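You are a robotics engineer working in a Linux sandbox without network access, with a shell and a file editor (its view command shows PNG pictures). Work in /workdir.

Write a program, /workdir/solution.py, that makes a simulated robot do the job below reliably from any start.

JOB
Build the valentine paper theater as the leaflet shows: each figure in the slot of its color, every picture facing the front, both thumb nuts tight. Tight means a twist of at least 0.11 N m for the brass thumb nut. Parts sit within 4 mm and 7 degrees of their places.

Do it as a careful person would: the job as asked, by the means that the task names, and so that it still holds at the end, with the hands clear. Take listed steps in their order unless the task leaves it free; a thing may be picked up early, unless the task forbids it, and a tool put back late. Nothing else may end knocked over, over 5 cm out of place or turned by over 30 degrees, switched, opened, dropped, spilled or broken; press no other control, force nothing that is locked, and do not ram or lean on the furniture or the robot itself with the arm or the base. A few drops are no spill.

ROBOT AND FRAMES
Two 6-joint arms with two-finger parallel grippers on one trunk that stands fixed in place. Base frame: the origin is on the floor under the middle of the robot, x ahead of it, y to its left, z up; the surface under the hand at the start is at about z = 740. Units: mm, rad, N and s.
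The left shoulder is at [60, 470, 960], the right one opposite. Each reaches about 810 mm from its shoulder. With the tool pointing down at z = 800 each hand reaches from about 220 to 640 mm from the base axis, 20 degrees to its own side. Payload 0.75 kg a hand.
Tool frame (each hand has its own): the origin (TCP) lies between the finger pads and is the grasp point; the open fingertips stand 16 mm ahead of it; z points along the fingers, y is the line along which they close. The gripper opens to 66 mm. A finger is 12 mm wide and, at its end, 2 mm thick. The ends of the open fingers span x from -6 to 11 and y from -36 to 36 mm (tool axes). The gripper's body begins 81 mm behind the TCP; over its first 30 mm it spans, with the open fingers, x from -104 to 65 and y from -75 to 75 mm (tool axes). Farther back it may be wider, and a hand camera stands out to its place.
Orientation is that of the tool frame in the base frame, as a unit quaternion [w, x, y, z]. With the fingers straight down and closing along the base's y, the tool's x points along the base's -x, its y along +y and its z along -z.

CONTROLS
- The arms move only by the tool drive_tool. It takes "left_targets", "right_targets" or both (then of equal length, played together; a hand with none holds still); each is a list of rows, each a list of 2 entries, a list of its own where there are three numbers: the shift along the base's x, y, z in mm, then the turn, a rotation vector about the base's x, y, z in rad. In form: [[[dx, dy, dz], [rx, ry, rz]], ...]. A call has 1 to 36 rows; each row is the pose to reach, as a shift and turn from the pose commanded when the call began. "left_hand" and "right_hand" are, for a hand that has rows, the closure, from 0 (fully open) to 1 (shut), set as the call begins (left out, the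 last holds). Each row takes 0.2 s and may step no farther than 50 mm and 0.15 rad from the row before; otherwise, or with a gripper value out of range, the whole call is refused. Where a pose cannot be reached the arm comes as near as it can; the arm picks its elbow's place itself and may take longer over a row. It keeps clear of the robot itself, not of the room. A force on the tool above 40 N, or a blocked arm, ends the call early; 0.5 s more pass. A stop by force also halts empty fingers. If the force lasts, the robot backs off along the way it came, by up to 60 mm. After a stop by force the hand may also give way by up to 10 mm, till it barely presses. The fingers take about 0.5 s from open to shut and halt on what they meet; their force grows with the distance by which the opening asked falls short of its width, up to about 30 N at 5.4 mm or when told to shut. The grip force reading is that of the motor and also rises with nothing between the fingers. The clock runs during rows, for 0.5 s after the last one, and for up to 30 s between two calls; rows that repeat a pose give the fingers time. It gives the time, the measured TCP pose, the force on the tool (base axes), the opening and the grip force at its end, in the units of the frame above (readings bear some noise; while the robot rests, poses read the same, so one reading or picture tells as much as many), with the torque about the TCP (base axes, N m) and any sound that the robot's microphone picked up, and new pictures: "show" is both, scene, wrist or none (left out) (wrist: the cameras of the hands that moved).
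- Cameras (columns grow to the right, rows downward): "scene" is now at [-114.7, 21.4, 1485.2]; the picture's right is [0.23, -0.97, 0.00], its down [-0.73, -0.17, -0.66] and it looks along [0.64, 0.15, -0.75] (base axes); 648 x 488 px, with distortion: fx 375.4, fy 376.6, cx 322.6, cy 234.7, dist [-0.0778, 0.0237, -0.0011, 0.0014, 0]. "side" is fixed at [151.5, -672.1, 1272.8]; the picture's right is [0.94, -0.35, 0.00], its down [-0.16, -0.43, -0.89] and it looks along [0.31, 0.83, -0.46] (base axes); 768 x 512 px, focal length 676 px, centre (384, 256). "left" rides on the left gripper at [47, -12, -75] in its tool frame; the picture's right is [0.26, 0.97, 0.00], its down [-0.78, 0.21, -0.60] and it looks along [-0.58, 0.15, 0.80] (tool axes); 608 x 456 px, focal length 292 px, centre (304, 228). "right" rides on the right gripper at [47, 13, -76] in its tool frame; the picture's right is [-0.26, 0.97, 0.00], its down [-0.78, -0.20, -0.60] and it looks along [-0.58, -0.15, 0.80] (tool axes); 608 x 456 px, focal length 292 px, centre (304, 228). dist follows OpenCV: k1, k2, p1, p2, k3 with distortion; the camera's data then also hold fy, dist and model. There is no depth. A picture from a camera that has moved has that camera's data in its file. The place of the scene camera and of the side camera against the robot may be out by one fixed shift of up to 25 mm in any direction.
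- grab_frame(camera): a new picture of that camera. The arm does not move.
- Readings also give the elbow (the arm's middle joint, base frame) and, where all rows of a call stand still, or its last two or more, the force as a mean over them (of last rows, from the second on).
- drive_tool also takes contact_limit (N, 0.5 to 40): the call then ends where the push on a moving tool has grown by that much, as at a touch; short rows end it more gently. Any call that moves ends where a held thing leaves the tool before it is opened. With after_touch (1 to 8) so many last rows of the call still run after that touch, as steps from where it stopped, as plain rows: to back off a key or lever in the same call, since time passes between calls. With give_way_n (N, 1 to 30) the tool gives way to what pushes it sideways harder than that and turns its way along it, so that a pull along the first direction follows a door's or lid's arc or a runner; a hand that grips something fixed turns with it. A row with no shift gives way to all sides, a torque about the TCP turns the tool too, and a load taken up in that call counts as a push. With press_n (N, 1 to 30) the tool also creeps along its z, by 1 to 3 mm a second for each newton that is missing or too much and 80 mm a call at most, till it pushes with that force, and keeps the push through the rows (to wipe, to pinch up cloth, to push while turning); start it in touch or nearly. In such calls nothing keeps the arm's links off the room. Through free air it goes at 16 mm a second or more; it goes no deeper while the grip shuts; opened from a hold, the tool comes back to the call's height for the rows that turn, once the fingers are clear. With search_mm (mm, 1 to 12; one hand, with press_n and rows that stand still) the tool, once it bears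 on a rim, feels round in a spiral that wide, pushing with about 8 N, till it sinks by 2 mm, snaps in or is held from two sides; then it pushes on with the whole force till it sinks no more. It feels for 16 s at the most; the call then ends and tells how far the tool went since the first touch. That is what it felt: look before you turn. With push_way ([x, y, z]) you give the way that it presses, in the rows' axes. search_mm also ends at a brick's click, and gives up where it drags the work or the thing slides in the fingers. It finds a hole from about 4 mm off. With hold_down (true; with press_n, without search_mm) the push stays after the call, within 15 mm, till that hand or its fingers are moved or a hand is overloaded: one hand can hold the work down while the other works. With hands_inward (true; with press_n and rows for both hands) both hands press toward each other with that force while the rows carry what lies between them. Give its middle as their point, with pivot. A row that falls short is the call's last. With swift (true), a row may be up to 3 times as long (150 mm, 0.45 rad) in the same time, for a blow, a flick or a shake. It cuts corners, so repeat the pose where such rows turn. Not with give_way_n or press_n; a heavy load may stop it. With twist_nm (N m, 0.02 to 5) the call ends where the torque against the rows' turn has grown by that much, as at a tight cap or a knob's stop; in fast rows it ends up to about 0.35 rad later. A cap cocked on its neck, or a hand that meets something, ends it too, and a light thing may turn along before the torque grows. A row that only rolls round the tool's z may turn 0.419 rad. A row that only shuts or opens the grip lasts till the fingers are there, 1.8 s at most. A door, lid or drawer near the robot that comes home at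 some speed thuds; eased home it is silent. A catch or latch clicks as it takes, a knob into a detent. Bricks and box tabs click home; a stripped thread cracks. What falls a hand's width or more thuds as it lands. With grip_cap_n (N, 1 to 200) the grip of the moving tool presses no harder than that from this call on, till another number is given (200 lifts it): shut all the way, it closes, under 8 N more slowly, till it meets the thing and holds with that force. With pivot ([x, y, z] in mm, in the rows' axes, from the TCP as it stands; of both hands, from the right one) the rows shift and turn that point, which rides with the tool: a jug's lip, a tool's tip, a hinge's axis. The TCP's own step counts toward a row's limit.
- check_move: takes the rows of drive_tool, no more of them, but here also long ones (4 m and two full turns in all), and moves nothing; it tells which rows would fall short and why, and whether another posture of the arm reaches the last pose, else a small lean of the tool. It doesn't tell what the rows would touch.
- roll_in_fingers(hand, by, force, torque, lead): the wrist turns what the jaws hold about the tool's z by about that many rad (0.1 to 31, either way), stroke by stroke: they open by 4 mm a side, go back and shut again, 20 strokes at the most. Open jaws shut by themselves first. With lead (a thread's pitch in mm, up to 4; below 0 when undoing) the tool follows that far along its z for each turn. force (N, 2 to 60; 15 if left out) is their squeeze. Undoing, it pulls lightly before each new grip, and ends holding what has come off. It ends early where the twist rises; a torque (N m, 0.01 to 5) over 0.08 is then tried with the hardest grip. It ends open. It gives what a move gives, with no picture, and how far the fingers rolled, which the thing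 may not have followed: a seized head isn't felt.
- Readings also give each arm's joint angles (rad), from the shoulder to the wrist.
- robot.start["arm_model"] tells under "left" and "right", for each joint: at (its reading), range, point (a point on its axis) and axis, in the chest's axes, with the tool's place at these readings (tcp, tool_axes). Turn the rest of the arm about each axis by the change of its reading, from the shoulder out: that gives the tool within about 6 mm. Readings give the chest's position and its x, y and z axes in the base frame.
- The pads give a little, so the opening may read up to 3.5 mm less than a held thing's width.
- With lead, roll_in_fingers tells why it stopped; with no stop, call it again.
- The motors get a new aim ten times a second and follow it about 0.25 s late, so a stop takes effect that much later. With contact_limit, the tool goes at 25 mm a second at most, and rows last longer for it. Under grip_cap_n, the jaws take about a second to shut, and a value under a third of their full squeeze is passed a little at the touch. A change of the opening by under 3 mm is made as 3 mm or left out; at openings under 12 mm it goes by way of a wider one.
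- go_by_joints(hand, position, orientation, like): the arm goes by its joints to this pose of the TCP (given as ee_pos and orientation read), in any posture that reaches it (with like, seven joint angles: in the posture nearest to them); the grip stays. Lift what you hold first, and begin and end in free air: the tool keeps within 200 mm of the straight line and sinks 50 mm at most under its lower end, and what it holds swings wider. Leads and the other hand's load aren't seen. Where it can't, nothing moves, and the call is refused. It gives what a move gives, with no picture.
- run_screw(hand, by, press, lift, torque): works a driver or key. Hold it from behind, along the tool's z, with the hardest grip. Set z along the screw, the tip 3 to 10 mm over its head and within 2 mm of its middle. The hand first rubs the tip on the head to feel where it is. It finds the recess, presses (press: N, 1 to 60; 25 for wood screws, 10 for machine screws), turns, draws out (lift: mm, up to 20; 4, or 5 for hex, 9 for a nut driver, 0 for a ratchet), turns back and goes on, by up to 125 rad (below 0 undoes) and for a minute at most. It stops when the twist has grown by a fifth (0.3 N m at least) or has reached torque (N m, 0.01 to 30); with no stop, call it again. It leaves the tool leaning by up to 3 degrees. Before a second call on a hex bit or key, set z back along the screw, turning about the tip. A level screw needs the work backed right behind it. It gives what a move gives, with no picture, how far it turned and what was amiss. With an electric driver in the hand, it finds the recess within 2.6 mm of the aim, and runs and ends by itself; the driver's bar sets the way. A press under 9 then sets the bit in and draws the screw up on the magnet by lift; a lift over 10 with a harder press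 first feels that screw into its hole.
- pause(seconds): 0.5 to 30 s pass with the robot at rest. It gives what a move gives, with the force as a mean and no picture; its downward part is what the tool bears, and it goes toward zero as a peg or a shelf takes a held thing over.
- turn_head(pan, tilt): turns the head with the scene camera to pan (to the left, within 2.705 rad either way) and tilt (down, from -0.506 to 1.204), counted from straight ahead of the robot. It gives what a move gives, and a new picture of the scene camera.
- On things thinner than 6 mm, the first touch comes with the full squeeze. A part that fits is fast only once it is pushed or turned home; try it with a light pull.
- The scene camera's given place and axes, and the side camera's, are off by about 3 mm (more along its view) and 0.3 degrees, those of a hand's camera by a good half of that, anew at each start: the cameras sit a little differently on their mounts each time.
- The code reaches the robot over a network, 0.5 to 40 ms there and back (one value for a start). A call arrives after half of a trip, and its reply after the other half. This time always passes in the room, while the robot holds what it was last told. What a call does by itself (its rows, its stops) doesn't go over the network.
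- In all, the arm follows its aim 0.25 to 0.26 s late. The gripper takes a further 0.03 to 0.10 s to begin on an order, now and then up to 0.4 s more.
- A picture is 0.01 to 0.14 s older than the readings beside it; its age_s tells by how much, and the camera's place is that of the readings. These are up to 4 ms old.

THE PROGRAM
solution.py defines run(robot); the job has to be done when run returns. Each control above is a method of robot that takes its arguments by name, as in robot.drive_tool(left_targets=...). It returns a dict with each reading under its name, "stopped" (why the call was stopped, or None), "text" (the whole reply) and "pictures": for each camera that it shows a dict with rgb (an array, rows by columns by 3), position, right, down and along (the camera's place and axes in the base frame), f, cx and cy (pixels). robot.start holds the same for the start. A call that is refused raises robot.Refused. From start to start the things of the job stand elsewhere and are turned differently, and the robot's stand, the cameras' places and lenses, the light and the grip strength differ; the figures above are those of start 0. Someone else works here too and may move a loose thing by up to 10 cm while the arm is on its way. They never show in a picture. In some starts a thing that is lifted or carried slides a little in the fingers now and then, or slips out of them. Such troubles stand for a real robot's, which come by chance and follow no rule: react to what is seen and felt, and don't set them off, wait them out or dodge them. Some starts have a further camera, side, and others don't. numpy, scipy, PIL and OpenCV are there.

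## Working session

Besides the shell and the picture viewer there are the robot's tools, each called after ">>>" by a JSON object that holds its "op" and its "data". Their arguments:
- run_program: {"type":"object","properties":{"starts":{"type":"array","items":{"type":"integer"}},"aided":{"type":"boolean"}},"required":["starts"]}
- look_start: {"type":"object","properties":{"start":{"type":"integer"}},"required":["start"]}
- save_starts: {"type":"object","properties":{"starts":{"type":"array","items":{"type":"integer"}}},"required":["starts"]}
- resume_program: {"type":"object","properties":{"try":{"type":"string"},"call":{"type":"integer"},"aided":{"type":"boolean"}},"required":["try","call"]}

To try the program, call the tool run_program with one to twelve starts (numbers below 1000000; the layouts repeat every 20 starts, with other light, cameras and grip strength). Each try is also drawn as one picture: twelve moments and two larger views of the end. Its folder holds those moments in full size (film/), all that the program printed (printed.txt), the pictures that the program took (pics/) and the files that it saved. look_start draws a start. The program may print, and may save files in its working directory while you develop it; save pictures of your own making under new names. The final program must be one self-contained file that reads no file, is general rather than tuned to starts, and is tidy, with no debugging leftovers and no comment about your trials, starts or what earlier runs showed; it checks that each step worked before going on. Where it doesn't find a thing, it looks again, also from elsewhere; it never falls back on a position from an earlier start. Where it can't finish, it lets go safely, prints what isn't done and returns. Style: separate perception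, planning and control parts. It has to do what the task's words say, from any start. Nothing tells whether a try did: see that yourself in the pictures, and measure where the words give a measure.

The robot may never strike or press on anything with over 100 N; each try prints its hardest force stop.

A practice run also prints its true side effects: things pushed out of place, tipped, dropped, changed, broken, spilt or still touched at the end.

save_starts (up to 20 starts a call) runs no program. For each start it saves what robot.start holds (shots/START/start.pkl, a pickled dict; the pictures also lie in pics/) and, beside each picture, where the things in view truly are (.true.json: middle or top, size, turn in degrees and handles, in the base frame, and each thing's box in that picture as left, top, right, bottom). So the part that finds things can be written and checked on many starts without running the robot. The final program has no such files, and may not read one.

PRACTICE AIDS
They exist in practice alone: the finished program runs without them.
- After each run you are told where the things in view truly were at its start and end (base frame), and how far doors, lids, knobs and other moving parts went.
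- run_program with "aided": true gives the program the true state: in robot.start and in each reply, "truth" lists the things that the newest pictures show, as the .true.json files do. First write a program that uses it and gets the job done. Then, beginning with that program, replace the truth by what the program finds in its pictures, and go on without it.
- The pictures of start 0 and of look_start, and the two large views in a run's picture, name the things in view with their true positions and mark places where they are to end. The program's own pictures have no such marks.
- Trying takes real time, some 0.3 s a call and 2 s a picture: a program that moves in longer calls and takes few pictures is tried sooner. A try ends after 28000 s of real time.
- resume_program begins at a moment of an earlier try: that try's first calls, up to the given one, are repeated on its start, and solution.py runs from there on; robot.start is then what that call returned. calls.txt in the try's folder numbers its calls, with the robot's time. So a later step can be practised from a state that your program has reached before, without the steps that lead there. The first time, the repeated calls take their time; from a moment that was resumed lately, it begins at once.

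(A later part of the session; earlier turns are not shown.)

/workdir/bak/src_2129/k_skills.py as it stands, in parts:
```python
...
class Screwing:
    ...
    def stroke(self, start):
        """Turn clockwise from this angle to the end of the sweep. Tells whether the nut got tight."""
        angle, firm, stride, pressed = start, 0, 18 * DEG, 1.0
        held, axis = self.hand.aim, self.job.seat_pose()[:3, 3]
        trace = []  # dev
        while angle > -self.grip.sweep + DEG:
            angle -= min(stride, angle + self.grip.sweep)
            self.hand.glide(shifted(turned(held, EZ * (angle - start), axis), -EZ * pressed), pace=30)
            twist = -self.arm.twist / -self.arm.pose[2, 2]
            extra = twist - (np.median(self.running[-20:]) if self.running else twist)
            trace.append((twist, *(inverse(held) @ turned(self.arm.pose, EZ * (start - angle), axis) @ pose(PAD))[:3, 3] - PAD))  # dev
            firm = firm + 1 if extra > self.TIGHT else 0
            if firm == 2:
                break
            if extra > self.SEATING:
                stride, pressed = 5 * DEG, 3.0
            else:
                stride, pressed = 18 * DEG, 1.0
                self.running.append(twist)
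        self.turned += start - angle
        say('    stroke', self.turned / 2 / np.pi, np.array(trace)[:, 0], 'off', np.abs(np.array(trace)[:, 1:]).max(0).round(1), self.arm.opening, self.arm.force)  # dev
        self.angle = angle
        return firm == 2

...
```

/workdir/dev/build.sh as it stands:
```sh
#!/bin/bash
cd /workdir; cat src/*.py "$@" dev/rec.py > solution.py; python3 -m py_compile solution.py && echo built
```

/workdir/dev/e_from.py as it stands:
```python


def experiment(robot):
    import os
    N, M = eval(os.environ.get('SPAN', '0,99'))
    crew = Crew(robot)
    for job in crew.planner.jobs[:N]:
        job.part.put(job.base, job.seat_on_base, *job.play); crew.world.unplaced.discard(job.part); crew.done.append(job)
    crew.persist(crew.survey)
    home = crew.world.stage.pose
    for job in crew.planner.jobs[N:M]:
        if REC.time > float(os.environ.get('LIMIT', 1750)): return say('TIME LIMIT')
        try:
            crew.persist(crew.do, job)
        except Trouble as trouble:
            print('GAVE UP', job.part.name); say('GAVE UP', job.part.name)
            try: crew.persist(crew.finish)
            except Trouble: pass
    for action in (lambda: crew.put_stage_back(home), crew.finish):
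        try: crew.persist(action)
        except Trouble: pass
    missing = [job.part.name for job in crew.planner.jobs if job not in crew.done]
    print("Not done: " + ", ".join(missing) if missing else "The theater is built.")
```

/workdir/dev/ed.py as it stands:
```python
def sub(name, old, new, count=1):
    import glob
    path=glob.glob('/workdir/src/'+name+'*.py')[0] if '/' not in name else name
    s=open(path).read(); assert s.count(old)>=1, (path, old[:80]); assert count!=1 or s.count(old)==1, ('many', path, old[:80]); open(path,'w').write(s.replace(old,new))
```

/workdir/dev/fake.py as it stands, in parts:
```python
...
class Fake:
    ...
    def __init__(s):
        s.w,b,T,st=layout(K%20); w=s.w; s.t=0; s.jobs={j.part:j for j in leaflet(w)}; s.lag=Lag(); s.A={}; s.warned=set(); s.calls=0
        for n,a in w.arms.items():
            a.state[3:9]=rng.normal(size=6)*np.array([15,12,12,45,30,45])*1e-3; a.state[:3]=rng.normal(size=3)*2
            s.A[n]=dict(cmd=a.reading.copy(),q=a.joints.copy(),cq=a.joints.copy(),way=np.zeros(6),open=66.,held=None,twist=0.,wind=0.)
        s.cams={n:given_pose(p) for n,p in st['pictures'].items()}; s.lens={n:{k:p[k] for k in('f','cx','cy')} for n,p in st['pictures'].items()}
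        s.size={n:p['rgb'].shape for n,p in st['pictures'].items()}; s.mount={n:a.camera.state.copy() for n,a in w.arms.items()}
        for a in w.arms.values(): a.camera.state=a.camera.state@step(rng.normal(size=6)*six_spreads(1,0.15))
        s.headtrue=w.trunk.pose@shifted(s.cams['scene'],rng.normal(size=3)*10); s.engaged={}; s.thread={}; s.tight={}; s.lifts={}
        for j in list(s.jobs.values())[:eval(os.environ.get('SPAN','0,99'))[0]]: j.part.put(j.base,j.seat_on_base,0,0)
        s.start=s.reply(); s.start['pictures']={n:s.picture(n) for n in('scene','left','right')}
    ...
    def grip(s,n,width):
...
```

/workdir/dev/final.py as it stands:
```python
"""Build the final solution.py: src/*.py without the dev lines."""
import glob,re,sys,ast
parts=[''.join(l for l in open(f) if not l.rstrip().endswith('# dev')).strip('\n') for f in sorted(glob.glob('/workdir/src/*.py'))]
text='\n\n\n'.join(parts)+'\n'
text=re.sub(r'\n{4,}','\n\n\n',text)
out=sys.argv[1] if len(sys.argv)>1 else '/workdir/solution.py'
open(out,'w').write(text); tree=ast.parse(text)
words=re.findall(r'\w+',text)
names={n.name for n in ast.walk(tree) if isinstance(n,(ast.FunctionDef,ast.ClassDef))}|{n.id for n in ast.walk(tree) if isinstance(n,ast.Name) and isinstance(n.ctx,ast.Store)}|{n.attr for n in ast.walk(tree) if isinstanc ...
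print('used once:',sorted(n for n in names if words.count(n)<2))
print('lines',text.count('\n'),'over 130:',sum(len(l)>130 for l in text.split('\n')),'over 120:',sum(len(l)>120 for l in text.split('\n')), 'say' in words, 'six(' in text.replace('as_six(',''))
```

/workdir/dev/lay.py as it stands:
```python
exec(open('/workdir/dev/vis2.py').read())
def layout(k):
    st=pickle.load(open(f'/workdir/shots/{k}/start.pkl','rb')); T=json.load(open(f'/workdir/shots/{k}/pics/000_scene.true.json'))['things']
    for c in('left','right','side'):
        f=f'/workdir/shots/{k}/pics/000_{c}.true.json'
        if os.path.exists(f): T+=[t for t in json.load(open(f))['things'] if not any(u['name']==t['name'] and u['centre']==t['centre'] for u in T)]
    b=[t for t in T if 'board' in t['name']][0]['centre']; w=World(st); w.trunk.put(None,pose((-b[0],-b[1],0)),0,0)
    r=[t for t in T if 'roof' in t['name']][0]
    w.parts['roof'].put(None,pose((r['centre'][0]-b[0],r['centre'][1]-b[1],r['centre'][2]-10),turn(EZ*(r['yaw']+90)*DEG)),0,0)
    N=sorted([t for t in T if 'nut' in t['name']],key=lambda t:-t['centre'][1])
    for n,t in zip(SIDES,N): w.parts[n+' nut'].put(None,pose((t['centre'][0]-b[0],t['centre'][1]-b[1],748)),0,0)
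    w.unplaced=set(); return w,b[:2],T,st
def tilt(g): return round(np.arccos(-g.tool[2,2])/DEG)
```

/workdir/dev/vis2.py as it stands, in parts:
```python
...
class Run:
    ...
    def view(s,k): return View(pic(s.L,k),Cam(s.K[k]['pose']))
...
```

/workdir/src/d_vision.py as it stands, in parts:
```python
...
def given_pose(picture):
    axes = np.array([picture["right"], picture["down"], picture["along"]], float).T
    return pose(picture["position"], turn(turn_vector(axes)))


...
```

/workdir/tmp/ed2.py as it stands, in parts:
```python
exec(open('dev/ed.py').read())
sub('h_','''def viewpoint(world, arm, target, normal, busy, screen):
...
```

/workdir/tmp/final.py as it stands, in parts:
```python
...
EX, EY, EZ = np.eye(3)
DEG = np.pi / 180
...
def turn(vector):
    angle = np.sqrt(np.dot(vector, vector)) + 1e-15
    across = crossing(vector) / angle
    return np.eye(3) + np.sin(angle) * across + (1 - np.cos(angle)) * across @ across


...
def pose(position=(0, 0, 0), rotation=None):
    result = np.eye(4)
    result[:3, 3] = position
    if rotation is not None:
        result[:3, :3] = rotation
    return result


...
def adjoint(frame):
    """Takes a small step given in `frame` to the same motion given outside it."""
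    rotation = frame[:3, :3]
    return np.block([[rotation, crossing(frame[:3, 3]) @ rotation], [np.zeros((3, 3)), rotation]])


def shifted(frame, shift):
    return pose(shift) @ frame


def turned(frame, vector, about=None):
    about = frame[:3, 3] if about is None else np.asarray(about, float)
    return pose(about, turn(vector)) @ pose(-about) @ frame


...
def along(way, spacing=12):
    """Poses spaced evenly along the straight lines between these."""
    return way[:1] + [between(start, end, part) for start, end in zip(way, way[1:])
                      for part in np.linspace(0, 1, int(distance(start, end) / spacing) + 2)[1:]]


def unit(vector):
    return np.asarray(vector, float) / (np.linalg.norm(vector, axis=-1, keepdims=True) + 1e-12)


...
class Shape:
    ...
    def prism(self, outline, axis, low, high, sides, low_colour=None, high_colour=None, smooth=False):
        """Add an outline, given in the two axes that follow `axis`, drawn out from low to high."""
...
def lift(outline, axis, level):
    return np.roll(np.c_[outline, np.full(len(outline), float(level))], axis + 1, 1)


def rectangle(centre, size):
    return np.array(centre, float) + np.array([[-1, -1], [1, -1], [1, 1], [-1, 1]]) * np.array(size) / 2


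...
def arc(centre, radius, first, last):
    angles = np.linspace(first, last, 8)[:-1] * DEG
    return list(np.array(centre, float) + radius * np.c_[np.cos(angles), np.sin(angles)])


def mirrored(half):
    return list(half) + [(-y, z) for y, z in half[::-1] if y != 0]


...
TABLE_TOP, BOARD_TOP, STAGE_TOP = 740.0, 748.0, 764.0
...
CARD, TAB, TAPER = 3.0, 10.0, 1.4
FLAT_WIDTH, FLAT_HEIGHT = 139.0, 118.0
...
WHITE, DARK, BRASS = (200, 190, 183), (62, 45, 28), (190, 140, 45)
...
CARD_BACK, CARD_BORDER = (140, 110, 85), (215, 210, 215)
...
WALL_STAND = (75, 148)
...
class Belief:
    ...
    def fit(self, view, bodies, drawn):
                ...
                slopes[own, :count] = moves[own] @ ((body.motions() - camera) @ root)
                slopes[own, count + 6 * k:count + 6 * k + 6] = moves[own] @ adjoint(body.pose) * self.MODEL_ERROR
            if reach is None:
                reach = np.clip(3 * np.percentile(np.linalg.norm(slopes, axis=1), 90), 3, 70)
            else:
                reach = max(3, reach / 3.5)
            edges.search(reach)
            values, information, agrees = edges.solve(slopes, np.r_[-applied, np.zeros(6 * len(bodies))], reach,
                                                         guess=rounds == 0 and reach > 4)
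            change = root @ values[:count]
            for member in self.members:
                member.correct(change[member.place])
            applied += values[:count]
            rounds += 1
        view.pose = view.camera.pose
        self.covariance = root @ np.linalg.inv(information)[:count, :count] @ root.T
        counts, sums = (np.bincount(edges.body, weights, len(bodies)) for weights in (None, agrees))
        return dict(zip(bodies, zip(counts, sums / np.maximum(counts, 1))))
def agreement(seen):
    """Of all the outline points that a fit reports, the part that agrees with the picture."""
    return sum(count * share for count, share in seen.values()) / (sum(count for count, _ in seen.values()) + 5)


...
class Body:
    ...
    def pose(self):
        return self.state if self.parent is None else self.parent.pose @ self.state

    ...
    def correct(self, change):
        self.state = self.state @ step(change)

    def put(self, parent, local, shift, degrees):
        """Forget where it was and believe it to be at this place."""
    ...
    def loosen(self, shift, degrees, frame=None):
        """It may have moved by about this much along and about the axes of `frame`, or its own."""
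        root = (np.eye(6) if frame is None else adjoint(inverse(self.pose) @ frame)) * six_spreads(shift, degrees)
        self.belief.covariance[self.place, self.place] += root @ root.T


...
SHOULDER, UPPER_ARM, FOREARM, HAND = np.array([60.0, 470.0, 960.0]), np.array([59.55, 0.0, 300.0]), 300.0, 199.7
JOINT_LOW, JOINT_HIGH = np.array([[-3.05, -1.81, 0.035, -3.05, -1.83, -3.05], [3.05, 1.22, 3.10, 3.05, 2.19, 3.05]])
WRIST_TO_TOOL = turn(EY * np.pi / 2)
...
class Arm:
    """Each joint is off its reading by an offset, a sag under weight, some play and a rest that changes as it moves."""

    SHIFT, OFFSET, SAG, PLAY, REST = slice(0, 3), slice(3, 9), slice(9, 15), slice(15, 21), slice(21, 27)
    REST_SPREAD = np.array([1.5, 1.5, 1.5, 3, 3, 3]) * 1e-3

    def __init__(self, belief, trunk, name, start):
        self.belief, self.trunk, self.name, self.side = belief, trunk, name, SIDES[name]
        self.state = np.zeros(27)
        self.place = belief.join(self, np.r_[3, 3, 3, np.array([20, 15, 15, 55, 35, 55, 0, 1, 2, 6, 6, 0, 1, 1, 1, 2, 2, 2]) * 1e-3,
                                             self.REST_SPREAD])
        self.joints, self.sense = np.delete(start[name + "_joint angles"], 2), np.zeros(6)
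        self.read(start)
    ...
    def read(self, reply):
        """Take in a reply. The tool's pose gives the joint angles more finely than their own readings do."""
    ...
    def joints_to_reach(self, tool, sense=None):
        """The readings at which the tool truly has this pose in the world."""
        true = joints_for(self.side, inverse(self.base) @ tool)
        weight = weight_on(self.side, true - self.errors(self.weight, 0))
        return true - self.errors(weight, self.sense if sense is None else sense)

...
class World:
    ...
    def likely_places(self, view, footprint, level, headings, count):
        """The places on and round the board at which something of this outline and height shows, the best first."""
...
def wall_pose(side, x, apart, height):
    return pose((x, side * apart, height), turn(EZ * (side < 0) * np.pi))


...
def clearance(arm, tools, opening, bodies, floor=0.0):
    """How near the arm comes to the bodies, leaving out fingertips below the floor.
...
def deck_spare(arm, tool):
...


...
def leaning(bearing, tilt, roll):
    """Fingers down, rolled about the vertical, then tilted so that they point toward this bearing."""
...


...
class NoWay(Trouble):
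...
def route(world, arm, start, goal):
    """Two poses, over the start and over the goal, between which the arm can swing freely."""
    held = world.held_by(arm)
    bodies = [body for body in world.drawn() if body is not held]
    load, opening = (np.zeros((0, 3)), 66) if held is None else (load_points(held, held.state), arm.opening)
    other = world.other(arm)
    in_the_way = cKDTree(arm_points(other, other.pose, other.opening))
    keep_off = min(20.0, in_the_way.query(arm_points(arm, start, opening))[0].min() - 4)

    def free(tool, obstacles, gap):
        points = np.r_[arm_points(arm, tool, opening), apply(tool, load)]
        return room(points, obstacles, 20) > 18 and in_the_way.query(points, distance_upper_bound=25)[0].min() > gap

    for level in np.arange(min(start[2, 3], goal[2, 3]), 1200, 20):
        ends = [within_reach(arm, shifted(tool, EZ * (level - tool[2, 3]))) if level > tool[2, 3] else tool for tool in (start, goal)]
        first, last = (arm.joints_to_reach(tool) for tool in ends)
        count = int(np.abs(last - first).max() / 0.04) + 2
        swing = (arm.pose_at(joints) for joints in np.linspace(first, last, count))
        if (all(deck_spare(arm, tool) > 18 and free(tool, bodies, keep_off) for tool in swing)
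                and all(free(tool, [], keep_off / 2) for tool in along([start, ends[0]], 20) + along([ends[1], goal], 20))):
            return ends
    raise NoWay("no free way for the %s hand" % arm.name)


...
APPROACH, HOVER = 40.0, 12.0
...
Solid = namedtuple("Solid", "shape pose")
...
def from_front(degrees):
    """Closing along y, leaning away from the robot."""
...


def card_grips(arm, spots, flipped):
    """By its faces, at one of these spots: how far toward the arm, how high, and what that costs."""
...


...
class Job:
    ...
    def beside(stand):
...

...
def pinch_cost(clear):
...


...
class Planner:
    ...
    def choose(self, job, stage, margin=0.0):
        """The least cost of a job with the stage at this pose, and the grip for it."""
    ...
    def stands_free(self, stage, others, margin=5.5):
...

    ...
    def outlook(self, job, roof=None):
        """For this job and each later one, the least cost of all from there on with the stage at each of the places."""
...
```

```bash
cd /workdir; export OMP_NUM_THREADS=1 OPENBLAS_NUM_THREADS=1; sed -i "s/'LIMIT', 1750/'LIMIT', 2600/" dev/e_from.py; dev/build.sh dev/e_from.py; (timeout 1500 python3 dev/fake.py 17 > tmp/fake17.txt 2>&1 &) ; (timeout 1500 python3 dev/fake.py 14 "{'drop':{'lamb':'pose((-105,235,752))'}}" > tmp/fake14.txt 2>&1 &); sleep 3; awk 'length>120 && !/# dev$/ {print FILENAME":"FNR": "$0}' src/*.py
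```

```text
built
src/c_kit.py:24: FLOWERS = [(16, 14.1), (9.7, 13.3), (12.1, 18.8), (12.7, 26.3), (8.2, 21.9), (5.8, 28.7), (3.9, 19.3), (1.5, 18.1), (-1, 20.3),
src/c_kit.py:45:              [([(7.5, 30), (7.5, 39), (11.3, 45), (7.5, 55), (-8, 55), (-12, 45), (-8.5, 39), (-8.5, 30)], (205, 125, 150)),
src/c_kit.py:49:               FOOT + [(7.5, 16), (7.5, 28), (11.5, 35), (12, 52), (9, 60), (7, 62), (9, 70), (5, 78), (0, 79.5), (-7, 77),
src/c_kit.py:52:               [([(6.5, 29.5), (10.5, 36), (10.7, 52), (8, 59.5), (-8, 60), (-12.3, 53), (-9, 45), (-8.5, 30)], (135, 130, 135)),
src/c_kit.py:56:               [(mirrored([(0, 48.5), (7, 56), (14, 58.5), (21, 56), (24, 49), (23.5, 44), (18, 36), (0, 16)]), (160, 50, 70))]),
src/c_kit.py:58:              [(-27.4, 10), (-15, 10), (-15, 0), (15, 0), (15, 10)] + arc((19, 15.7), 9.7, -36, 103) + arc((7, 22), 10.5, 18, 140)
src/c_kit.py:72:          "red flat": ((130, 272), -36, (160, 55, 65), [(57.5, 6), (58.5, 40), (56, 65), (46, 87), (30, 99), (0, 103.5)])}
src/c_kit.py:111:     shape = Shape().prism([(y, max(z, TAPER)) for y, z in outline], 0, -CARD / 2, CARD / 2, WHITE, colour, CARD_BACK, smooth=True)
src/c_kit.py:112:     end, root = lift(rectangle((0, 0), (CARD - TAPER, width - TAPER)), 2, 0), lift(rectangle((0, 0), (CARD, width)), 2, TAPER)
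src/c_kit.py:123:     outline = mirrored([(0, FLAT_HEIGHT), (half, FLAT_HEIGHT), (half, 0)] + ([(0.01, 0), (0.01, 6)] + window if window else []))
src/c_kit.py:155:     shape = Shape(shiny=True).prism(circle((0, 0), NUT_WIDTH, 20), 2, NUT_COLLAR, NUT_HEIGHT, (150, 110, 40), None, BRASS, smooth=True)
src/d_vision.py:102:                 across, down = ((np.arange(low[i], high[i], dtype=np.float32) - view.centre[i]) / view.f for i in (0, 1))
src/d_vision.py:115:         """Brass looks anything from dark olive to nearly white, so its faces take the picture's colour unless that is blue."""
src/d_vision.py:179:         gradient = np.c_[self.normal, -(self.normal * points[:, :2]).sum(1, keepdims=True) / depth] * self.view.f / depth
src/d_vision.py:194:             trials = (values + shrink * rng.normal(size=(count, len(ways))) * (np.arange(count) > 0)[:, None]).astype(np.float32)
src/d_vision.py:203:         """The likeliest unknowns (each a priori normal about `centre`), their information and each point's agreement."""
src/f_arm.py:23:     return pose(wrist + hand[:, 0] * HAND, hand @ WRIST_TO_TOOL), axes, np.array([shoulder, shoulder, elbow, wrist, wrist, wrist])
src/f_arm.py:64:         self.place = belief.join(self, np.r_[3, 3, 3, np.array([20, 15, 15, 55, 35, 55, 0, 1, 2, 6, 6, 0, 1, 1, 1, 2, 2, 2]) * 1e-3,
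src/f_arm.py:90:         return self.state[self.OFFSET] + self.state[self.SAG] * weight + self.state[self.PLAY] * sense + self.state[self.REST]
src/f_arm.py:110:         result[:, self.place] += adjoint(self.base) @ np.c_[np.eye(6, 3), turns, turns * self.weight, turns * self.sense, turns]
src/g_world.py:64:         parts += [Body(belief, name + " wall", wall_shape(), wall_pose(side, *WALL_STAND, 763), None, (0.2, 0.2, 0.1), (1, 0.1, 0.2))
src/g_world.py:73:         return [self.table, self.board, self.stage] + [part for part in self.parts.values() if part not in self.unplaced]
src/g_world.py:137:             yield score[row, column], pose((x_range[0] + row * cell, y_range[0] + column * cell, 0), turn(EZ * angle[row, column]))
src/g_world.py:146:         for score, place in list(self.likely_places(view, footprint, BOARD_TOP + level, np.arange(0, 180 if is_roof else 1, 4) * DEG, 3)):
src/h_plan.py:26: # The robot's own deck, which ends at this x and z of the base frame, and the balls (x, y, z, radius) that it keeps off it.
src/h_plan.py:28: HAND_BALLS = np.array([(0, 36, 10, 26), (0, -36, 10, 26), (38, 0, -78, 44), (0, 45, -85, 51), (0, -45, -85, 51), (0, 0, -200, 45)])
src/h_plan.py:41:     around = 36 * np.array([across, -across, np.cross(across, unit(wrist - elbow)), -np.cross(across, unit(wrist - elbow))])
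src/h_plan.py:135:         ends = [within_reach(arm, shifted(tool, EZ * (level - tool[2, 3]))) if level > tool[2, 3] else tool for tool in (start, goal)]
src/h_plan.py:140:                 and all(free(tool, [], keep_off / 2) for tool in along([start, ends[0]], 20) + along([ends[1], goal], 20))):
src/h_plan.py:146:     """Poses, clear of the busy points, from which this arm's camera sees the target past the screen, the squarest first."""
src/h_plan.py:149:              for bearing in range(-15, 106, 15) for tilt in (-5, 10, 25, 40, 50) for how_far in (160, 190, 220, 260, 310)]
src/i_jobs.py:59:     return [Grip(arm, grip_over((0, 0, 8), leaning(bearing, tilt * DEG, bearing), 2.5), (tilt / 22) ** 2 + 25 / sweep, sweep * DEG)
src/i_jobs.py:66:     return [Grip(arm, pose((0, 0, 18.5), from_front(tilt)) @ pose((-3, 0, -11)), ((tilt - 50) / 15) ** 2) for tilt in (45, 50, 55, 60)]
src/i_jobs.py:73:         return [Grip(arm, grip_at((front, side * WALL_APART, height), from_front(tilt)), ((tilt - 50) / 25) ** 2 + height / 200)
src/i_jobs.py:107:         return [self.seat @ pose(rotation=turn(EZ * angle)) @ grip.tool for angle in sorted({-grip.sweep, 0.0, grip.sweep}, key=abs)]
src/i_jobs.py:129:         grips = card_grips(beside(stand), [(offset, FLAT_HEIGHT - 6, (offset / 60) ** 2) for offset in (0, 20, 40, 55)], True)
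src/i_jobs.py:168:     RIM = np.array([point for point in skin([(z, -58, 58, -86, 86) for z in (-10, 0)], 5) if (abs(point[:2]) == (58, 86)).any()])
src/i_jobs.py:204:             costs = [(pinch_cost(clearance(grip.arm, [shifted(tool, EZ * drop) for tool in tools], job.loose, theater)), drop)
src/i_jobs.py:242:             yield np.inf if grip.sweep and abs(grip.arm.joints_to_reach(tools[0])[5]) + grip.sweep > JOINT_HIGH[5] - 0.2 else 0
src/i_jobs.py:265:                 self.table[one] = np.array([self.choose(one, place, 4)[0] if self.stands_free(place, standing) else np.inf
src/i_jobs.py:269:             ahead = np.where(free, np.minimum(self.table[one], 30), 60) + np.minimum(ahead, ahead.min() + self.DRAG_COST)
src/i_jobs.py:349:         return self.outlook(job, Solid(roof.shape, self.ROOF_REST))[0].min() + self.DRAG_COST < self.outlook(job)[0].min()
src/j_hand.py:11:         spread = np.array([[1, 2, 2, 1, 1, 1], [0, 0.7, 1, 6, 6, 0], [2, 2, 2, 1.5, 1.5, 2], [0, 0.7, 0.8, 2, 2, 0]]).T * 1e-3
src/j_hand.py:62:             self.take_in(self.robot.go_by_joints(hand=self.name, position=self.command[:3, 3].tolist(), orientation=[w, x, y, z],
src/k_skills.py:32:         self.world, self.planner, self.job, self.grip, self.part, self.arm = crew.world, crew.planner, job, grip, job.part, grip.arm
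src/k_skills.py:75:         """The part has left the fingers. Right over its seat or its stand it may have dropped in, which a look will tell."""
src/k_skills.py:102:         self.part.loosen(np.multiply((0.25, 0.05, 0.25), unrest), np.multiply((0.1, 0.7, 0.1), unrest * tilt), self.pads)
src/k_skills.py:118:         tools = [shifted(seated, EZ * height) for height in (0, job.depth / 2, job.depth + HOVER)] + [seated @ pose(-EZ * APPROACH)]
src/k_skills.py:208:         """Grip and turn clockwise to the end of the sweep, in short strides near the seat. Tells whether it got tight."""
src/k_skills.py:218:             tools = [shifted(turned(held, EZ * (angle - start), axis), -EZ * (3 if near_seat else 1)) for angle in angles]
src/k_skills.py:226:             firm, near_seat = (firm + 1) * (extra > self.TIGHT), near_seat or extra > self.SEATING and free_turn < 2 * np.pi
src/l_run.py:48:             for tool in (pose((-110, arm.side * 170, 1000), from_front(20)), pose((-60, arm.side * 150, 960), from_front(30)),
```

```bash
cd /workdir; cat > tmp/ed3.py <<'E'
exec(open('dev/ed.py').read())
def brk(name, left, right, indent):
    sub(name, left+' '+right, left+'\n'+' '*indent+right)
sub('c_','''(1.5, 18.1), (-1, 20.3),
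           (-5.4''','''(1.5, 18.1),
           (-1, 20.3), (-5.4''')
brk('c_','(-8.5, 39), (-8.5, 30)],','(205, 125, 150)),',15)
sub('c_','''(9, 70), (5, 78), (0, 79.5), (-7, 77),
                      (-10.5, 70), (-9.5, 61), (-13.5, 54), (-12, 46), (-13.5, 40), (-11, 32), (-8, 28), (-8.5, 16)],''','''(9, 70), (5, 78), (0, 79.5),
                      (-7, 77), (-10.5, 70), (-9.5, 61), (-13.5, 54), (-12, 46), (-13.5, 40), (-11, 32), (-8, 28),
                      (-8.5, 16)],''')
brk('c_','(-9, 45), (-8.5, 30)],','(135, 130, 135)),',16)
brk('c_','(18, 36), (0, 16)]),','(160, 50, 70))]),',16)
sub('c_','''+ arc((19, 15.7), 9.7, -36, 103) + arc((7, 22), 10.5, 18, 140)
             + arc((-8, 21)''','''+ arc((19, 15.7), 9.7, -36, 103)
             + arc((7, 22), 10.5, 18, 140) + arc((-8, 21)''')
brk('c_','(160, 55, 65),','[(57.5, 6), (58.5, 40)',22)
sub('c_','''    shape = Shape().prism([(y, max(z, TAPER)) for y, z in outline], 0, -CARD / 2, CARD / 2, WHITE, colour, CARD_BACK, smooth=True)
    end, root = lift(rectangle((0, 0), (CARD - TAPER, width - TAPER)), 2, 0), lift(rectangle((0, 0), (CARD, width)), 2, TAPER)
''','''    above_taper = [(y, max(z, TAPER)) for y, z in outline]
    shape = Shape().prism(above_taper, 0, -CARD / 2, CARD / 2, WHITE, colour, CARD_BACK, smooth=True)
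    end = lift(rectangle((0, 0), (CARD - TAPER, width - TAPER)), 2, 0)
    root = lift(rectangle((0, 0), (CARD, width)), 2, TAPER)
''')
sub('c_','''    outline = mirrored([(0, FLAT_HEIGHT), (half, FLAT_HEIGHT), (half, 0)] + ([(0.01, 0), (0.01, 6)] + window if window else []))
''','''    cut = [(0.01, 0), (0.01, 6)] + window if window else []
    outline = mirrored([(0, FLAT_HEIGHT), (half, FLAT_HEIGHT), (half, 0)] + cut)
''')
sub('c_','''    shape = Shape(shiny=True).prism(circle''','''    shape = Shape(shiny=True)
    shape.prism(circle''')
sub('d_','''across, down = ((np.arange(low[i], high[i], dtype=np.float32) - view.centre[i]) / view.f for i in (0, 1))''','''across, down = ((np.arange(low[i], high[i], dtype=np.float32) - view.centre[i]) / view.f
                                for i in (0, 1))''')
sub('d_','Brass looks anything from dark olive to nearly white, so its faces take the picture\'s colour unless that is blue.','Brass may look dark olive or nearly white, so its faces take the picture\'s colour unless that is blue.')
sub('d_','''        gradient = np.c_[self.normal, -(self.normal * points[:, :2]).sum(1, keepdims=True) / depth] * self.view.f / depth
        gradient = gradient @ self.view.pose[:3, :3].T
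''','''        gradient = np.c_[self.normal, -(self.normal * points[:, :2]).sum(1, keepdims=True) / depth]
        gradient = (gradient * self.view.f / depth) @ self.view.pose[:3, :3].T
''')
sub('d_','''            trials = (values + shrink * rng.normal(size=(count, len(ways))) * (np.arange(count) > 0)[:, None]).astype(np.float32)
''','''            scatter = shrink * rng.normal(size=(count, len(ways))) * (np.arange(count) > 0)[:, None]
            trials = (values + scatter).astype(np.float32)
''')
sub('d_',"The likeliest unknowns (each a priori normal about `centre`), their information and each point's agreement.","The likeliest unknowns (a priori normal about `centre`), their information and each point's agreement.")
sub('e_','''reach,
                                                         guess=rounds''','''reach,
                                                      guess=rounds''')
sub('f_','''    return pose(wrist + hand[:, 0] * HAND, hand @ WRIST_TO_TOOL), axes, np.array([shoulder, shoulder, elbow, wrist, wrist, wrist])
''','''    points = np.array([shoulder, shoulder, elbow, wrist, wrist, wrist])
    return pose(wrist + hand[:, 0] * HAND, hand @ WRIST_TO_TOOL), axes, points
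''')
sub('f_','''    REST_SPREAD = ''','''    JOINT_SPREAD = np.array([[20, 15, 15, 55, 35, 55], [0, 1, 2, 6, 6, 0], [1, 1, 1, 2, 2, 2]]) * 1e-3
    REST_SPREAD = ''')
sub('f_','''np.r_[3, 3, 3, np.array([20, 15, 15, 55, 35, 55, 0, 1, 2, 6, 6, 0, 1, 1, 1, 2, 2, 2]) * 1e-3,
                                             self.REST_SPREAD])''','''np.r_[3, 3, 3, self.JOINT_SPREAD.ravel(), self.REST_SPREAD])''')
sub('f_','''        return self.state[self.OFFSET] + self.state[self.SAG] * weight + self.state[self.PLAY] * sense + self.state[self.REST]
''','''        state = self.state
        return state[self.OFFSET] + state[self.SAG] * weight + state[self.PLAY] * sense + state[self.REST]
''')
sub('f_','''        result[:, self.place] += adjoint(self.base) @ np.c_[np.eye(6, 3), turns, turns * self.weight, turns * self.sense, turns]
''','''        own = np.c_[np.eye(6, 3), turns, turns * self.weight, turns * self.sense, turns]
        result[:, self.place] += adjoint(self.base) @ own
''')
sub('g_','''wall_pose(side, *WALL_STAND, 763), None, (0.2, 0.2, 0.1), (1, 0.1, 0.2))
                  for name''','''wall_pose(side, *WALL_STAND, 763), None,
                       (0.2, 0.2, 0.1), (1, 0.1, 0.2)) for name''')
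sub('g_','''        return [self.table, self.board, self.stage] + [part for part in self.parts.values() if part not in self.unplaced]
''','''        placed = [part for part in self.parts.values() if part not in self.unplaced]
        return [self.table, self.board, self.stage] + placed
''')
sub('g_','''            yield score[row, column], pose((x_range[0] + row * cell, y_range[0] + column * cell, 0), turn(EZ * angle[row, column]))
''','''            spot = x_range[0] + row * cell, y_range[0] + column * cell, 0
            yield score[row, column], pose(spot, turn(EZ * angle[row, column]))
''')
sub('g_','''        for score, place in list(self.likely_places(view, footprint, BOARD_TOP + level, np.arange(0, 180 if is_roof else 1, 4) * DEG, 3)):
''','''        headings = np.arange(0, 180 if is_roof else 1, 4) * DEG
        for score, place in list(self.likely_places(view, footprint, BOARD_TOP + level, headings, 3)):
''')
sub('h_',"# The robot's own deck, which ends at this x and z of the base frame, and the balls (x, y, z, radius) that it keeps off it.","# The robot's own deck ends at this x and z of the base frame; it keeps these balls (x, y, z, radius) off the deck.")
brk('h_','(38, 0, -78, 44), (0, 45, -85, 51), (0, -45, -85, 51),','(0, 0, -200, 45)])',23)
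sub('h_','''    around = 36 * np.array([across, -across, np.cross(across, unit(wrist - elbow)), -np.cross(across, unit(wrist - elbow))])
''','''    upward = np.cross(across, unit(wrist - elbow))
    around = 36 * np.array([across, -across, upward, -upward])
''')
brk('h_','if level > tool[2, 3] else tool','for tool in (start, goal)]',16)
sub('h_','''        if (all(deck_spare(arm, tool) > 18 and free(tool, bodies, keep_off) for tool in swing)
                and all(free(tool, [], keep_off / 2) for tool in along([start, ends[0]], 20) + along([ends[1], goal], 20))):''','''        legs = along([start, ends[0]], 20) + along([ends[1], goal], 20)
        if (all(deck_spare(arm, tool) > 18 and free(tool, bodies, keep_off) for tool in swing)
                and all(free(tool, [], keep_off / 2) for tool in legs)):''')
sub('h_',"Poses, clear of the busy points, from which this arm's camera sees the target past the screen, the squarest first.","Poses, clear of the busy points, from which this arm's camera sees the target past the screen, best first.")
brk('h_','for tilt in (-5, 10, 25, 40, 50)','for how_far in',13)
brk('i_','leaning(bearing, tilt * DEG, bearing), 2.5),','(tilt / 22) ** 2',17)
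brk('i_','((tilt - 50) / 15) ** 2)','for tilt in (45, 50, 55, 60)]',12)
brk('i_','height), from_front(tilt)),','((tilt - 50) / 25) ** 2 + height',21)
sub('i_','''        return [self.seat @ pose(rotation=turn(EZ * angle)) @ grip.tool for angle in sorted({-grip.sweep, 0.0, grip.sweep}, key=abs)]
''','''        angles = sorted({-grip.sweep, 0.0, grip.sweep}, key=abs)
        return [self.seat @ pose(rotation=turn(EZ * angle)) @ grip.tool for angle in angles]
''')
sub('i_','''        grips = card_grips(beside(stand), [(offset, FLAT_HEIGHT - 6, (offset / 60) ** 2) for offset in (0, 20, 40, 55)], True)
''','''        spots = [(offset, FLAT_HEIGHT - 6, (offset / 60) ** 2) for offset in (0, 20, 40, 55)]
        grips = card_grips(beside(stand), spots, True)
''')
brk('i_','for z in (-10, 0)], 5)','if (abs(point[:2])',20)
sub('i_','''            costs = [(pinch_cost(clearance(grip.arm, [shifted(tool, EZ * drop) for tool in tools], job.loose, theater)), drop)
                     for drop in range(0, job.drop + 1, 5)]
            job.fits[id(grip)] = min((cost + drop / 20, drop) for cost, drop in costs)
''','''            clear = {drop: clearance(grip.arm, [shifted(tool, EZ * drop) for tool in tools], job.loose, theater)
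                     for drop in range(0, job.drop + 1, 5)}
            job.fits[id(grip)] = min((pinch_cost(clear[drop]) + drop / 20, drop) for drop in clear)
''')
sub('i_','''            yield np.inf if grip.sweep and abs(grip.arm.joints_to_reach(tools[0])[5]) + grip.sweep > JOINT_HIGH[5] - 0.2 else 0
''','''            if grip.sweep and abs(grip.arm.joints_to_reach(tools[0])[5]) + grip.sweep > JOINT_HIGH[5] - 0.2:
                yield np.inf
''')
sub('i_','''np.array([self.choose(one, place, 4)[0] if self.stands_free(place, standing) else np.inf
                                            for place in self.places])''','''np.array([self.choose(one, place, 4)[0] if self.stands_free(place, standing)
                                            else np.inf for place in self.places])''')
sub('i_','''            ahead = np.where(free, np.minimum(self.table[one], 30), 60) + np.minimum(ahead, ahead.min() + self.DRAG_COST)
''','''            own = np.where(free, np.minimum(self.table[one], 30), 60)
            ahead = own + np.minimum(ahead, ahead.min() + self.DRAG_COST)
''')
sub('i_','''        return self.outlook(job, Solid(roof.shape, self.ROOF_REST))[0].min() + self.DRAG_COST < self.outlook(job)[0].min()''','''        once_moved = self.outlook(job, Solid(roof.shape, self.ROOF_REST))[0].min()
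        return once_moved + self.DRAG_COST < self.outlook(job)[0].min()''')
sub('j_','''[0, 0.7, 1, 6, 6, 0], [2, 2, 2''','''[0, 0.7, 1, 6, 6, 0],
                           [2, 2, 2''')
sub('j_','''position=self.command[:3, 3].tolist(), orientation=[w, x, y, z],
                                                 like=''','''position=self.command[:3, 3].tolist(),
                                                 orientation=[w, x, y, z], like=''')
sub('k_','''        self.world, self.planner, self.job, self.grip, self.part, self.arm = crew.world, crew.planner, job, grip, job.part, grip.arm
''','''        self.world, self.planner = crew.world, crew.planner
        self.job, self.grip, self.part, self.arm = job, grip, job.part, grip.arm
''')
sub('k_',"The part has left the fingers. Right over its seat or its stand it may have dropped in, which a look will tell.","The part has left the fingers. Right over its seat or stand it may have dropped in, as a look will tell.")
sub('k_','''        self.part.loosen(np.multiply((0.25, 0.05, 0.25), unrest), np.multiply((0.1, 0.7, 0.1), unrest * tilt), self.pads)''','''        self.part.loosen(unrest * np.array((0.25, 0.05, 0.25)), unrest * tilt * np.array((0.1, 0.7, 0.1)), self.pads)''')
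sub('k_','''job.depth + HOVER)] + [seated @ pose(-EZ * APPROACH)]
''','''job.depth + HOVER)]
        tools.append(seated @ pose(-EZ * APPROACH))
''')
sub('k_',"Grip and turn clockwise to the end of the sweep, in short strides near the seat. Tells whether it got tight.","Grip and turn clockwise to the sweep's end, in short strides near the seat. Tells whether it got tight.")
sub('k_','''            tools = [shifted(turned(held, EZ * (angle - start), axis), -EZ * (3 if near_seat else 1)) for angle in angles]
''','''            press = 3 if near_seat else 1
            tools = [shifted(turned(held, EZ * (angle - start), axis), -EZ * press) for angle in angles]
''')
sub('k_','''            firm, near_seat = (firm + 1) * (extra > self.TIGHT), near_seat or extra > self.SEATING and free_turn < 2 * np.pi
''','''            firm = firm + 1 if extra > self.TIGHT else 0
            near_seat = near_seat or extra > self.SEATING and free_turn < 2 * np.pi
''')
brk('l_','1000), from_front(20)),','pose((-60, arm.side * 150, 960)',25)
E
python3 tmp/ed3.py; python3 dev/final.py tmp/final.py; awk 'length>120' tmp/final.py; sleep 420; cat tmp/fake14.txt tmp/fake17.txt
```

```text
used once: []
lines 2237 over 130: 0 over 120: 0 False False
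Traceback (most recent call last):
  File "/workdir/dev/fake.py", line 119, in <module>
    F=Fake(); g=runpy.run_path('/workdir/solution.py'); g['run'](F)
  File "/workdir/dev/fake.py", line 18, in __init__
    s.start=s.reply(); s.start['pictures']={n:s.picture(n) for n in('scene','left','right')}
                                              ~~~~~~~~~^^^
  File "/workdir/dev/fake.py", line 26, in picture
    d=Drawing(v,drawn); im=cv2.resize(d.colours.astype(np.float32)[d.face],None,fx=.5,fy=.5,interpolation=cv2.INTER_AREA)
  File "<string>", line 474, in __init__
  File "<string>", line 478, in take_colours
ValueError: operands could not be broadcast together with shapes (976,1296) (488,648) 
Traceback (most recent call last):
  File "/workdir/dev/fake.py", line 119, in <module>
    F=Fake(); g=runpy.run_path('/workdir/solution.py'); g['run'](F)
  File "/workdir/dev/fake.py", line 18, in __init__
    s.start=s.reply(); s.start['pictures']={n:s.picture(n) for n in('scene','left','right')}
                                              ~~~~~~~~~^^^
  File "/workdir/dev/fake.py", line 26, in picture
    d=Drawing(v,drawn); im=cv2.resize(d.colours.astype(np.float32)[d.face],None,fx=.5,fy=.5,interpolation=cv2.INTER_AREA)
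  File "<string>", line 474, in __init__
  File "<string>", line 478, in take_colours
ValueError: operands could not be broadcast together with shapes (976,1296) (488,648) 
```

```bash
cd /workdir; export OMP_NUM_THREADS=1 OPENBLAS_NUM_THREADS=1; pgrep -af fake.py; grep -c "above_taper" src/c_kit.py; sed -i 's/^        for n,a in w.arms.items():\n            a.state\[3:9\]/X/' dev/fake.py; python3 - <<'E'
s=open('/workdir/dev/fake.py').read()
old="        s.cams={n:given_pose(p)"
if 'shiny' not in s:
    s=s.replace(old,"        for p in w.parts.values(): p.shape.shiny=False\n"+old,1); open('/workdir/dev/fake.py','w').write(s)
E
dev/build.sh dev/e_from.py; (timeout 1700 python3 dev/fake.py 17 > tmp/fake17.txt 2>&1 &) ; (timeout 1700 python3 dev/fake.py 14 "{'drop':{'lamb':'pose((-105,235,752))'}}" > tmp/fake14.txt 2>&1 &); sleep 60; cat tmp/fake14.txt tmp/fake17.txt; tail -n 3 tmp/fake14/out.txt tmp/fake17/out.txt
```

```text
2
built
==> tmp/fake14/out.txt <==
18    candidate right nut 0.42 0.98 [-125.2 -172.7  748.     0.     0.     0. ]
18    candidate right nut 0.39 0.39 [-66. 256. 748.   0.   0.   0.]
19 glance [150.     0.91] [113.     0.92] [17.   0.9] [17.    0.92]

==> tmp/fake17/out.txt <==
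18    candidate right nut 0.4 0.4 [ -70. -250.  748.    0.    0.    0.]
18    candidate right nut 0.39 1.07 [-130.7 -134.8  748.     0.     0.     0. ]
19 glance [125.    0.9] [105.     0.89] [14.    0.92] [15.    0.91]
```

```bash
cd /workdir; sleep 540; cat tmp/fake14.txt tmp/fake17.txt; grep -h "JOB\|TROUBLE\|PULL\|PARK\|END" tmp/fake14/out.txt | cut -c1-110; echo; grep -h "JOB\|TROUBLE\|PULL\|PARK\|END" tmp/fake17/out.txt | cut -c1-110
```

```text
  FAKE call 19 TOUCH right stage -7.7
  FAKE call 44 DROP lamb 
Trouble: the lamb left the fingers
  FAKE call 152 TOUCH right right wall -2.1
The theater is built.
layout 14 calls 495 time 1185 not seated: [] {'left nut': np.float64(0.28), 'right nut': np.float64(0.28)} stage [ 40.1  -2.2 764.    0.    0.   -0.2] cpu 380
rss 174
  FAKE let go roof [-150.3    0.2  746.5    0.     0.1 -179.9]
  FAKE call 32 TOUCH left stage -7.9
  FAKE call 57 TOUCH left mail box -1.2
The theater is built.
layout 17 calls 591 time 1446 not seated: [] {'left nut': np.float64(0.28), 'right nut': np.float64(0.37)} stage [ 40.5  -0.5 764.    0.    0.   -0.1] cpu 444
rss 175
19 PULL right [-19.1 -80.1  12.8   0.  150.    0. ] [ -5. -13.   0.]
33 JOB mail box right 1.15 tilt 38.0 sweep 0.0 drop 0 skew 0
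60 JOB lamb left 0.75 tilt 38.0 sweep 0.0 drop 0 skew 0
70 TROUBLE the lamb left the fingers
75 JOB lamb left 0.76 tilt 38.0 sweep 0.0 drop 0 skew 0
100 JOB bear right 1.13 tilt 46.0 sweep 0.0 drop 0 skew 0
129 JOB puppy left 0.57 tilt 38.0 sweep 0.0 drop 0 skew 0
157 JOB left wall left 0.01 tilt 25.0 sweep 0.0 drop 0 skew 0
186 JOB right wall right 0.07 tilt 25.0 sweep 0.0 drop 0 skew 0
215 JOB blue flat right 3.28 tilt 46.0 sweep 0.0 drop 20 skew -4
248 JOB green flat left 1.67 tilt 46.0 sweep 0.0 drop 10 skew 0
282 JOB pink flat right 1.47 tilt 46.0 sweep 0.0 drop 10 skew 0
312 JOB red flat left 1.08 tilt 38.0 sweep 0.0 drop 5 skew 4
344 JOB roof left 0.9 tilt 40.0 sweep 0.0 drop 0 skew 0
374 JOB left nut left 1.96 tilt 16.0 sweep 36.0 drop 0 skew 0
500 JOB right nut right 2.48 tilt 16.0 sweep 36.0 drop 0 skew 0
626 JOB bush right 1.59 tilt 50.0 sweep 0.0 drop 0 skew 0
653 JOB heart left 0.24 tilt 42.0 sweep 0.0 drop 0 skew 0
700 END cpu 378.38 sim 1184.8 wall 393.61

19 PARK ROOF
33 PULL left [-19.1  80.1  12.8   0.  150.    0. ] [ -5. -39. -20.] [ -5. -52. -30.]
51 JOB mail box right 1.05 tilt 38.0 sweep 0.0 drop 0 skew 0
78 PULL left [-19.1  80.1  12.8   0.  150.    0. ] [ -5. -26. -10.] [  7. -26.  20.] [  7.  -22.8  27.5]
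102 JOB lamb left 1.11 tilt 38.0 sweep 0.0 drop 0 skew 0
129 PULL left [-19.1  80.1  12.8   0.  150.    0. ] [  7. -26.  10.] [ -5. -39. -20.]
148 JOB bear right 1.21 tilt 38.0 sweep 0.0 drop 0 skew 0
175 PULL left [ -3.1  80.1  12.8   0.  150.    0. ] [-4.9  6.6  5.1]
191 JOB puppy left 1.33 tilt 42.0 sweep 0.0 drop 0 skew 0
218 JOB left wall left 0.17 tilt 35.0 sweep 0.0 drop 0 skew 0
247 JOB right wall right 0.42 tilt 35.0 sweep 0.0 drop 0 skew 0
275 PULL left [-44.8  71.   33.1   0.  140.    0. ] [  7. -65. -40.]
291 JOB blue flat right 4.22 tilt 42.0 sweep 0.0 drop 20 skew -12
321 PULL left [-44.8  71.   33.1   0.  140.    0. ] [ 7. 65. 40.]
338 JOB green flat left 0.67 tilt 30.0 sweep 0.0 drop 5 skew 0
371 PULL left [-44.8  71.   33.1   0.  140.    0. ] [  7. -65. -40.]
388 JOB pink flat right 0.87 tilt 38.0 sweep 0.0 drop 5 skew 0
453 PULL left [-44.8  71.   53.1   0.  140.    0. ] [-5. 52. 20.]
468 JOB red flat left 3.46 tilt 38.0 sweep 0.0 drop 5 skew 12
501 JOB roof left 1.56 tilt 40.0 sweep 0.0 drop 0 skew 0
531 JOB left nut left 1.58 tilt 16.0 sweep 54.0 drop 0 skew 0
638 PULL left [-48.3  71.   53.1   0.  140.    0. ] [  7. -65. -40.]
653 JOB right nut right 2.24 tilt 16.0 sweep 36.0 drop 0 skew 0
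779 PULL left [-48.3  71.   33.1   0.  140.    0. ] [-5. 52. 30.]
794 JOB bush right 1.59 tilt 50.0 sweep 0.0 drop 0 skew 0
822 JOB heart left 0.06 tilt 30.0 sweep 0.0 drop 0 skew 0
870 END cpu 442.67 sim 1446.4 wall 459.02
```

```bash
cd /workdir; pgrep -af fake.py; mkdir -p bak/src_026 && cp src/*.py bak/src_026/; dev/build.sh dev/e_from.py; df -h /workdir | tail -1
```

```text
built
/dev/vda        252G  4.9G   77G   6% /
```

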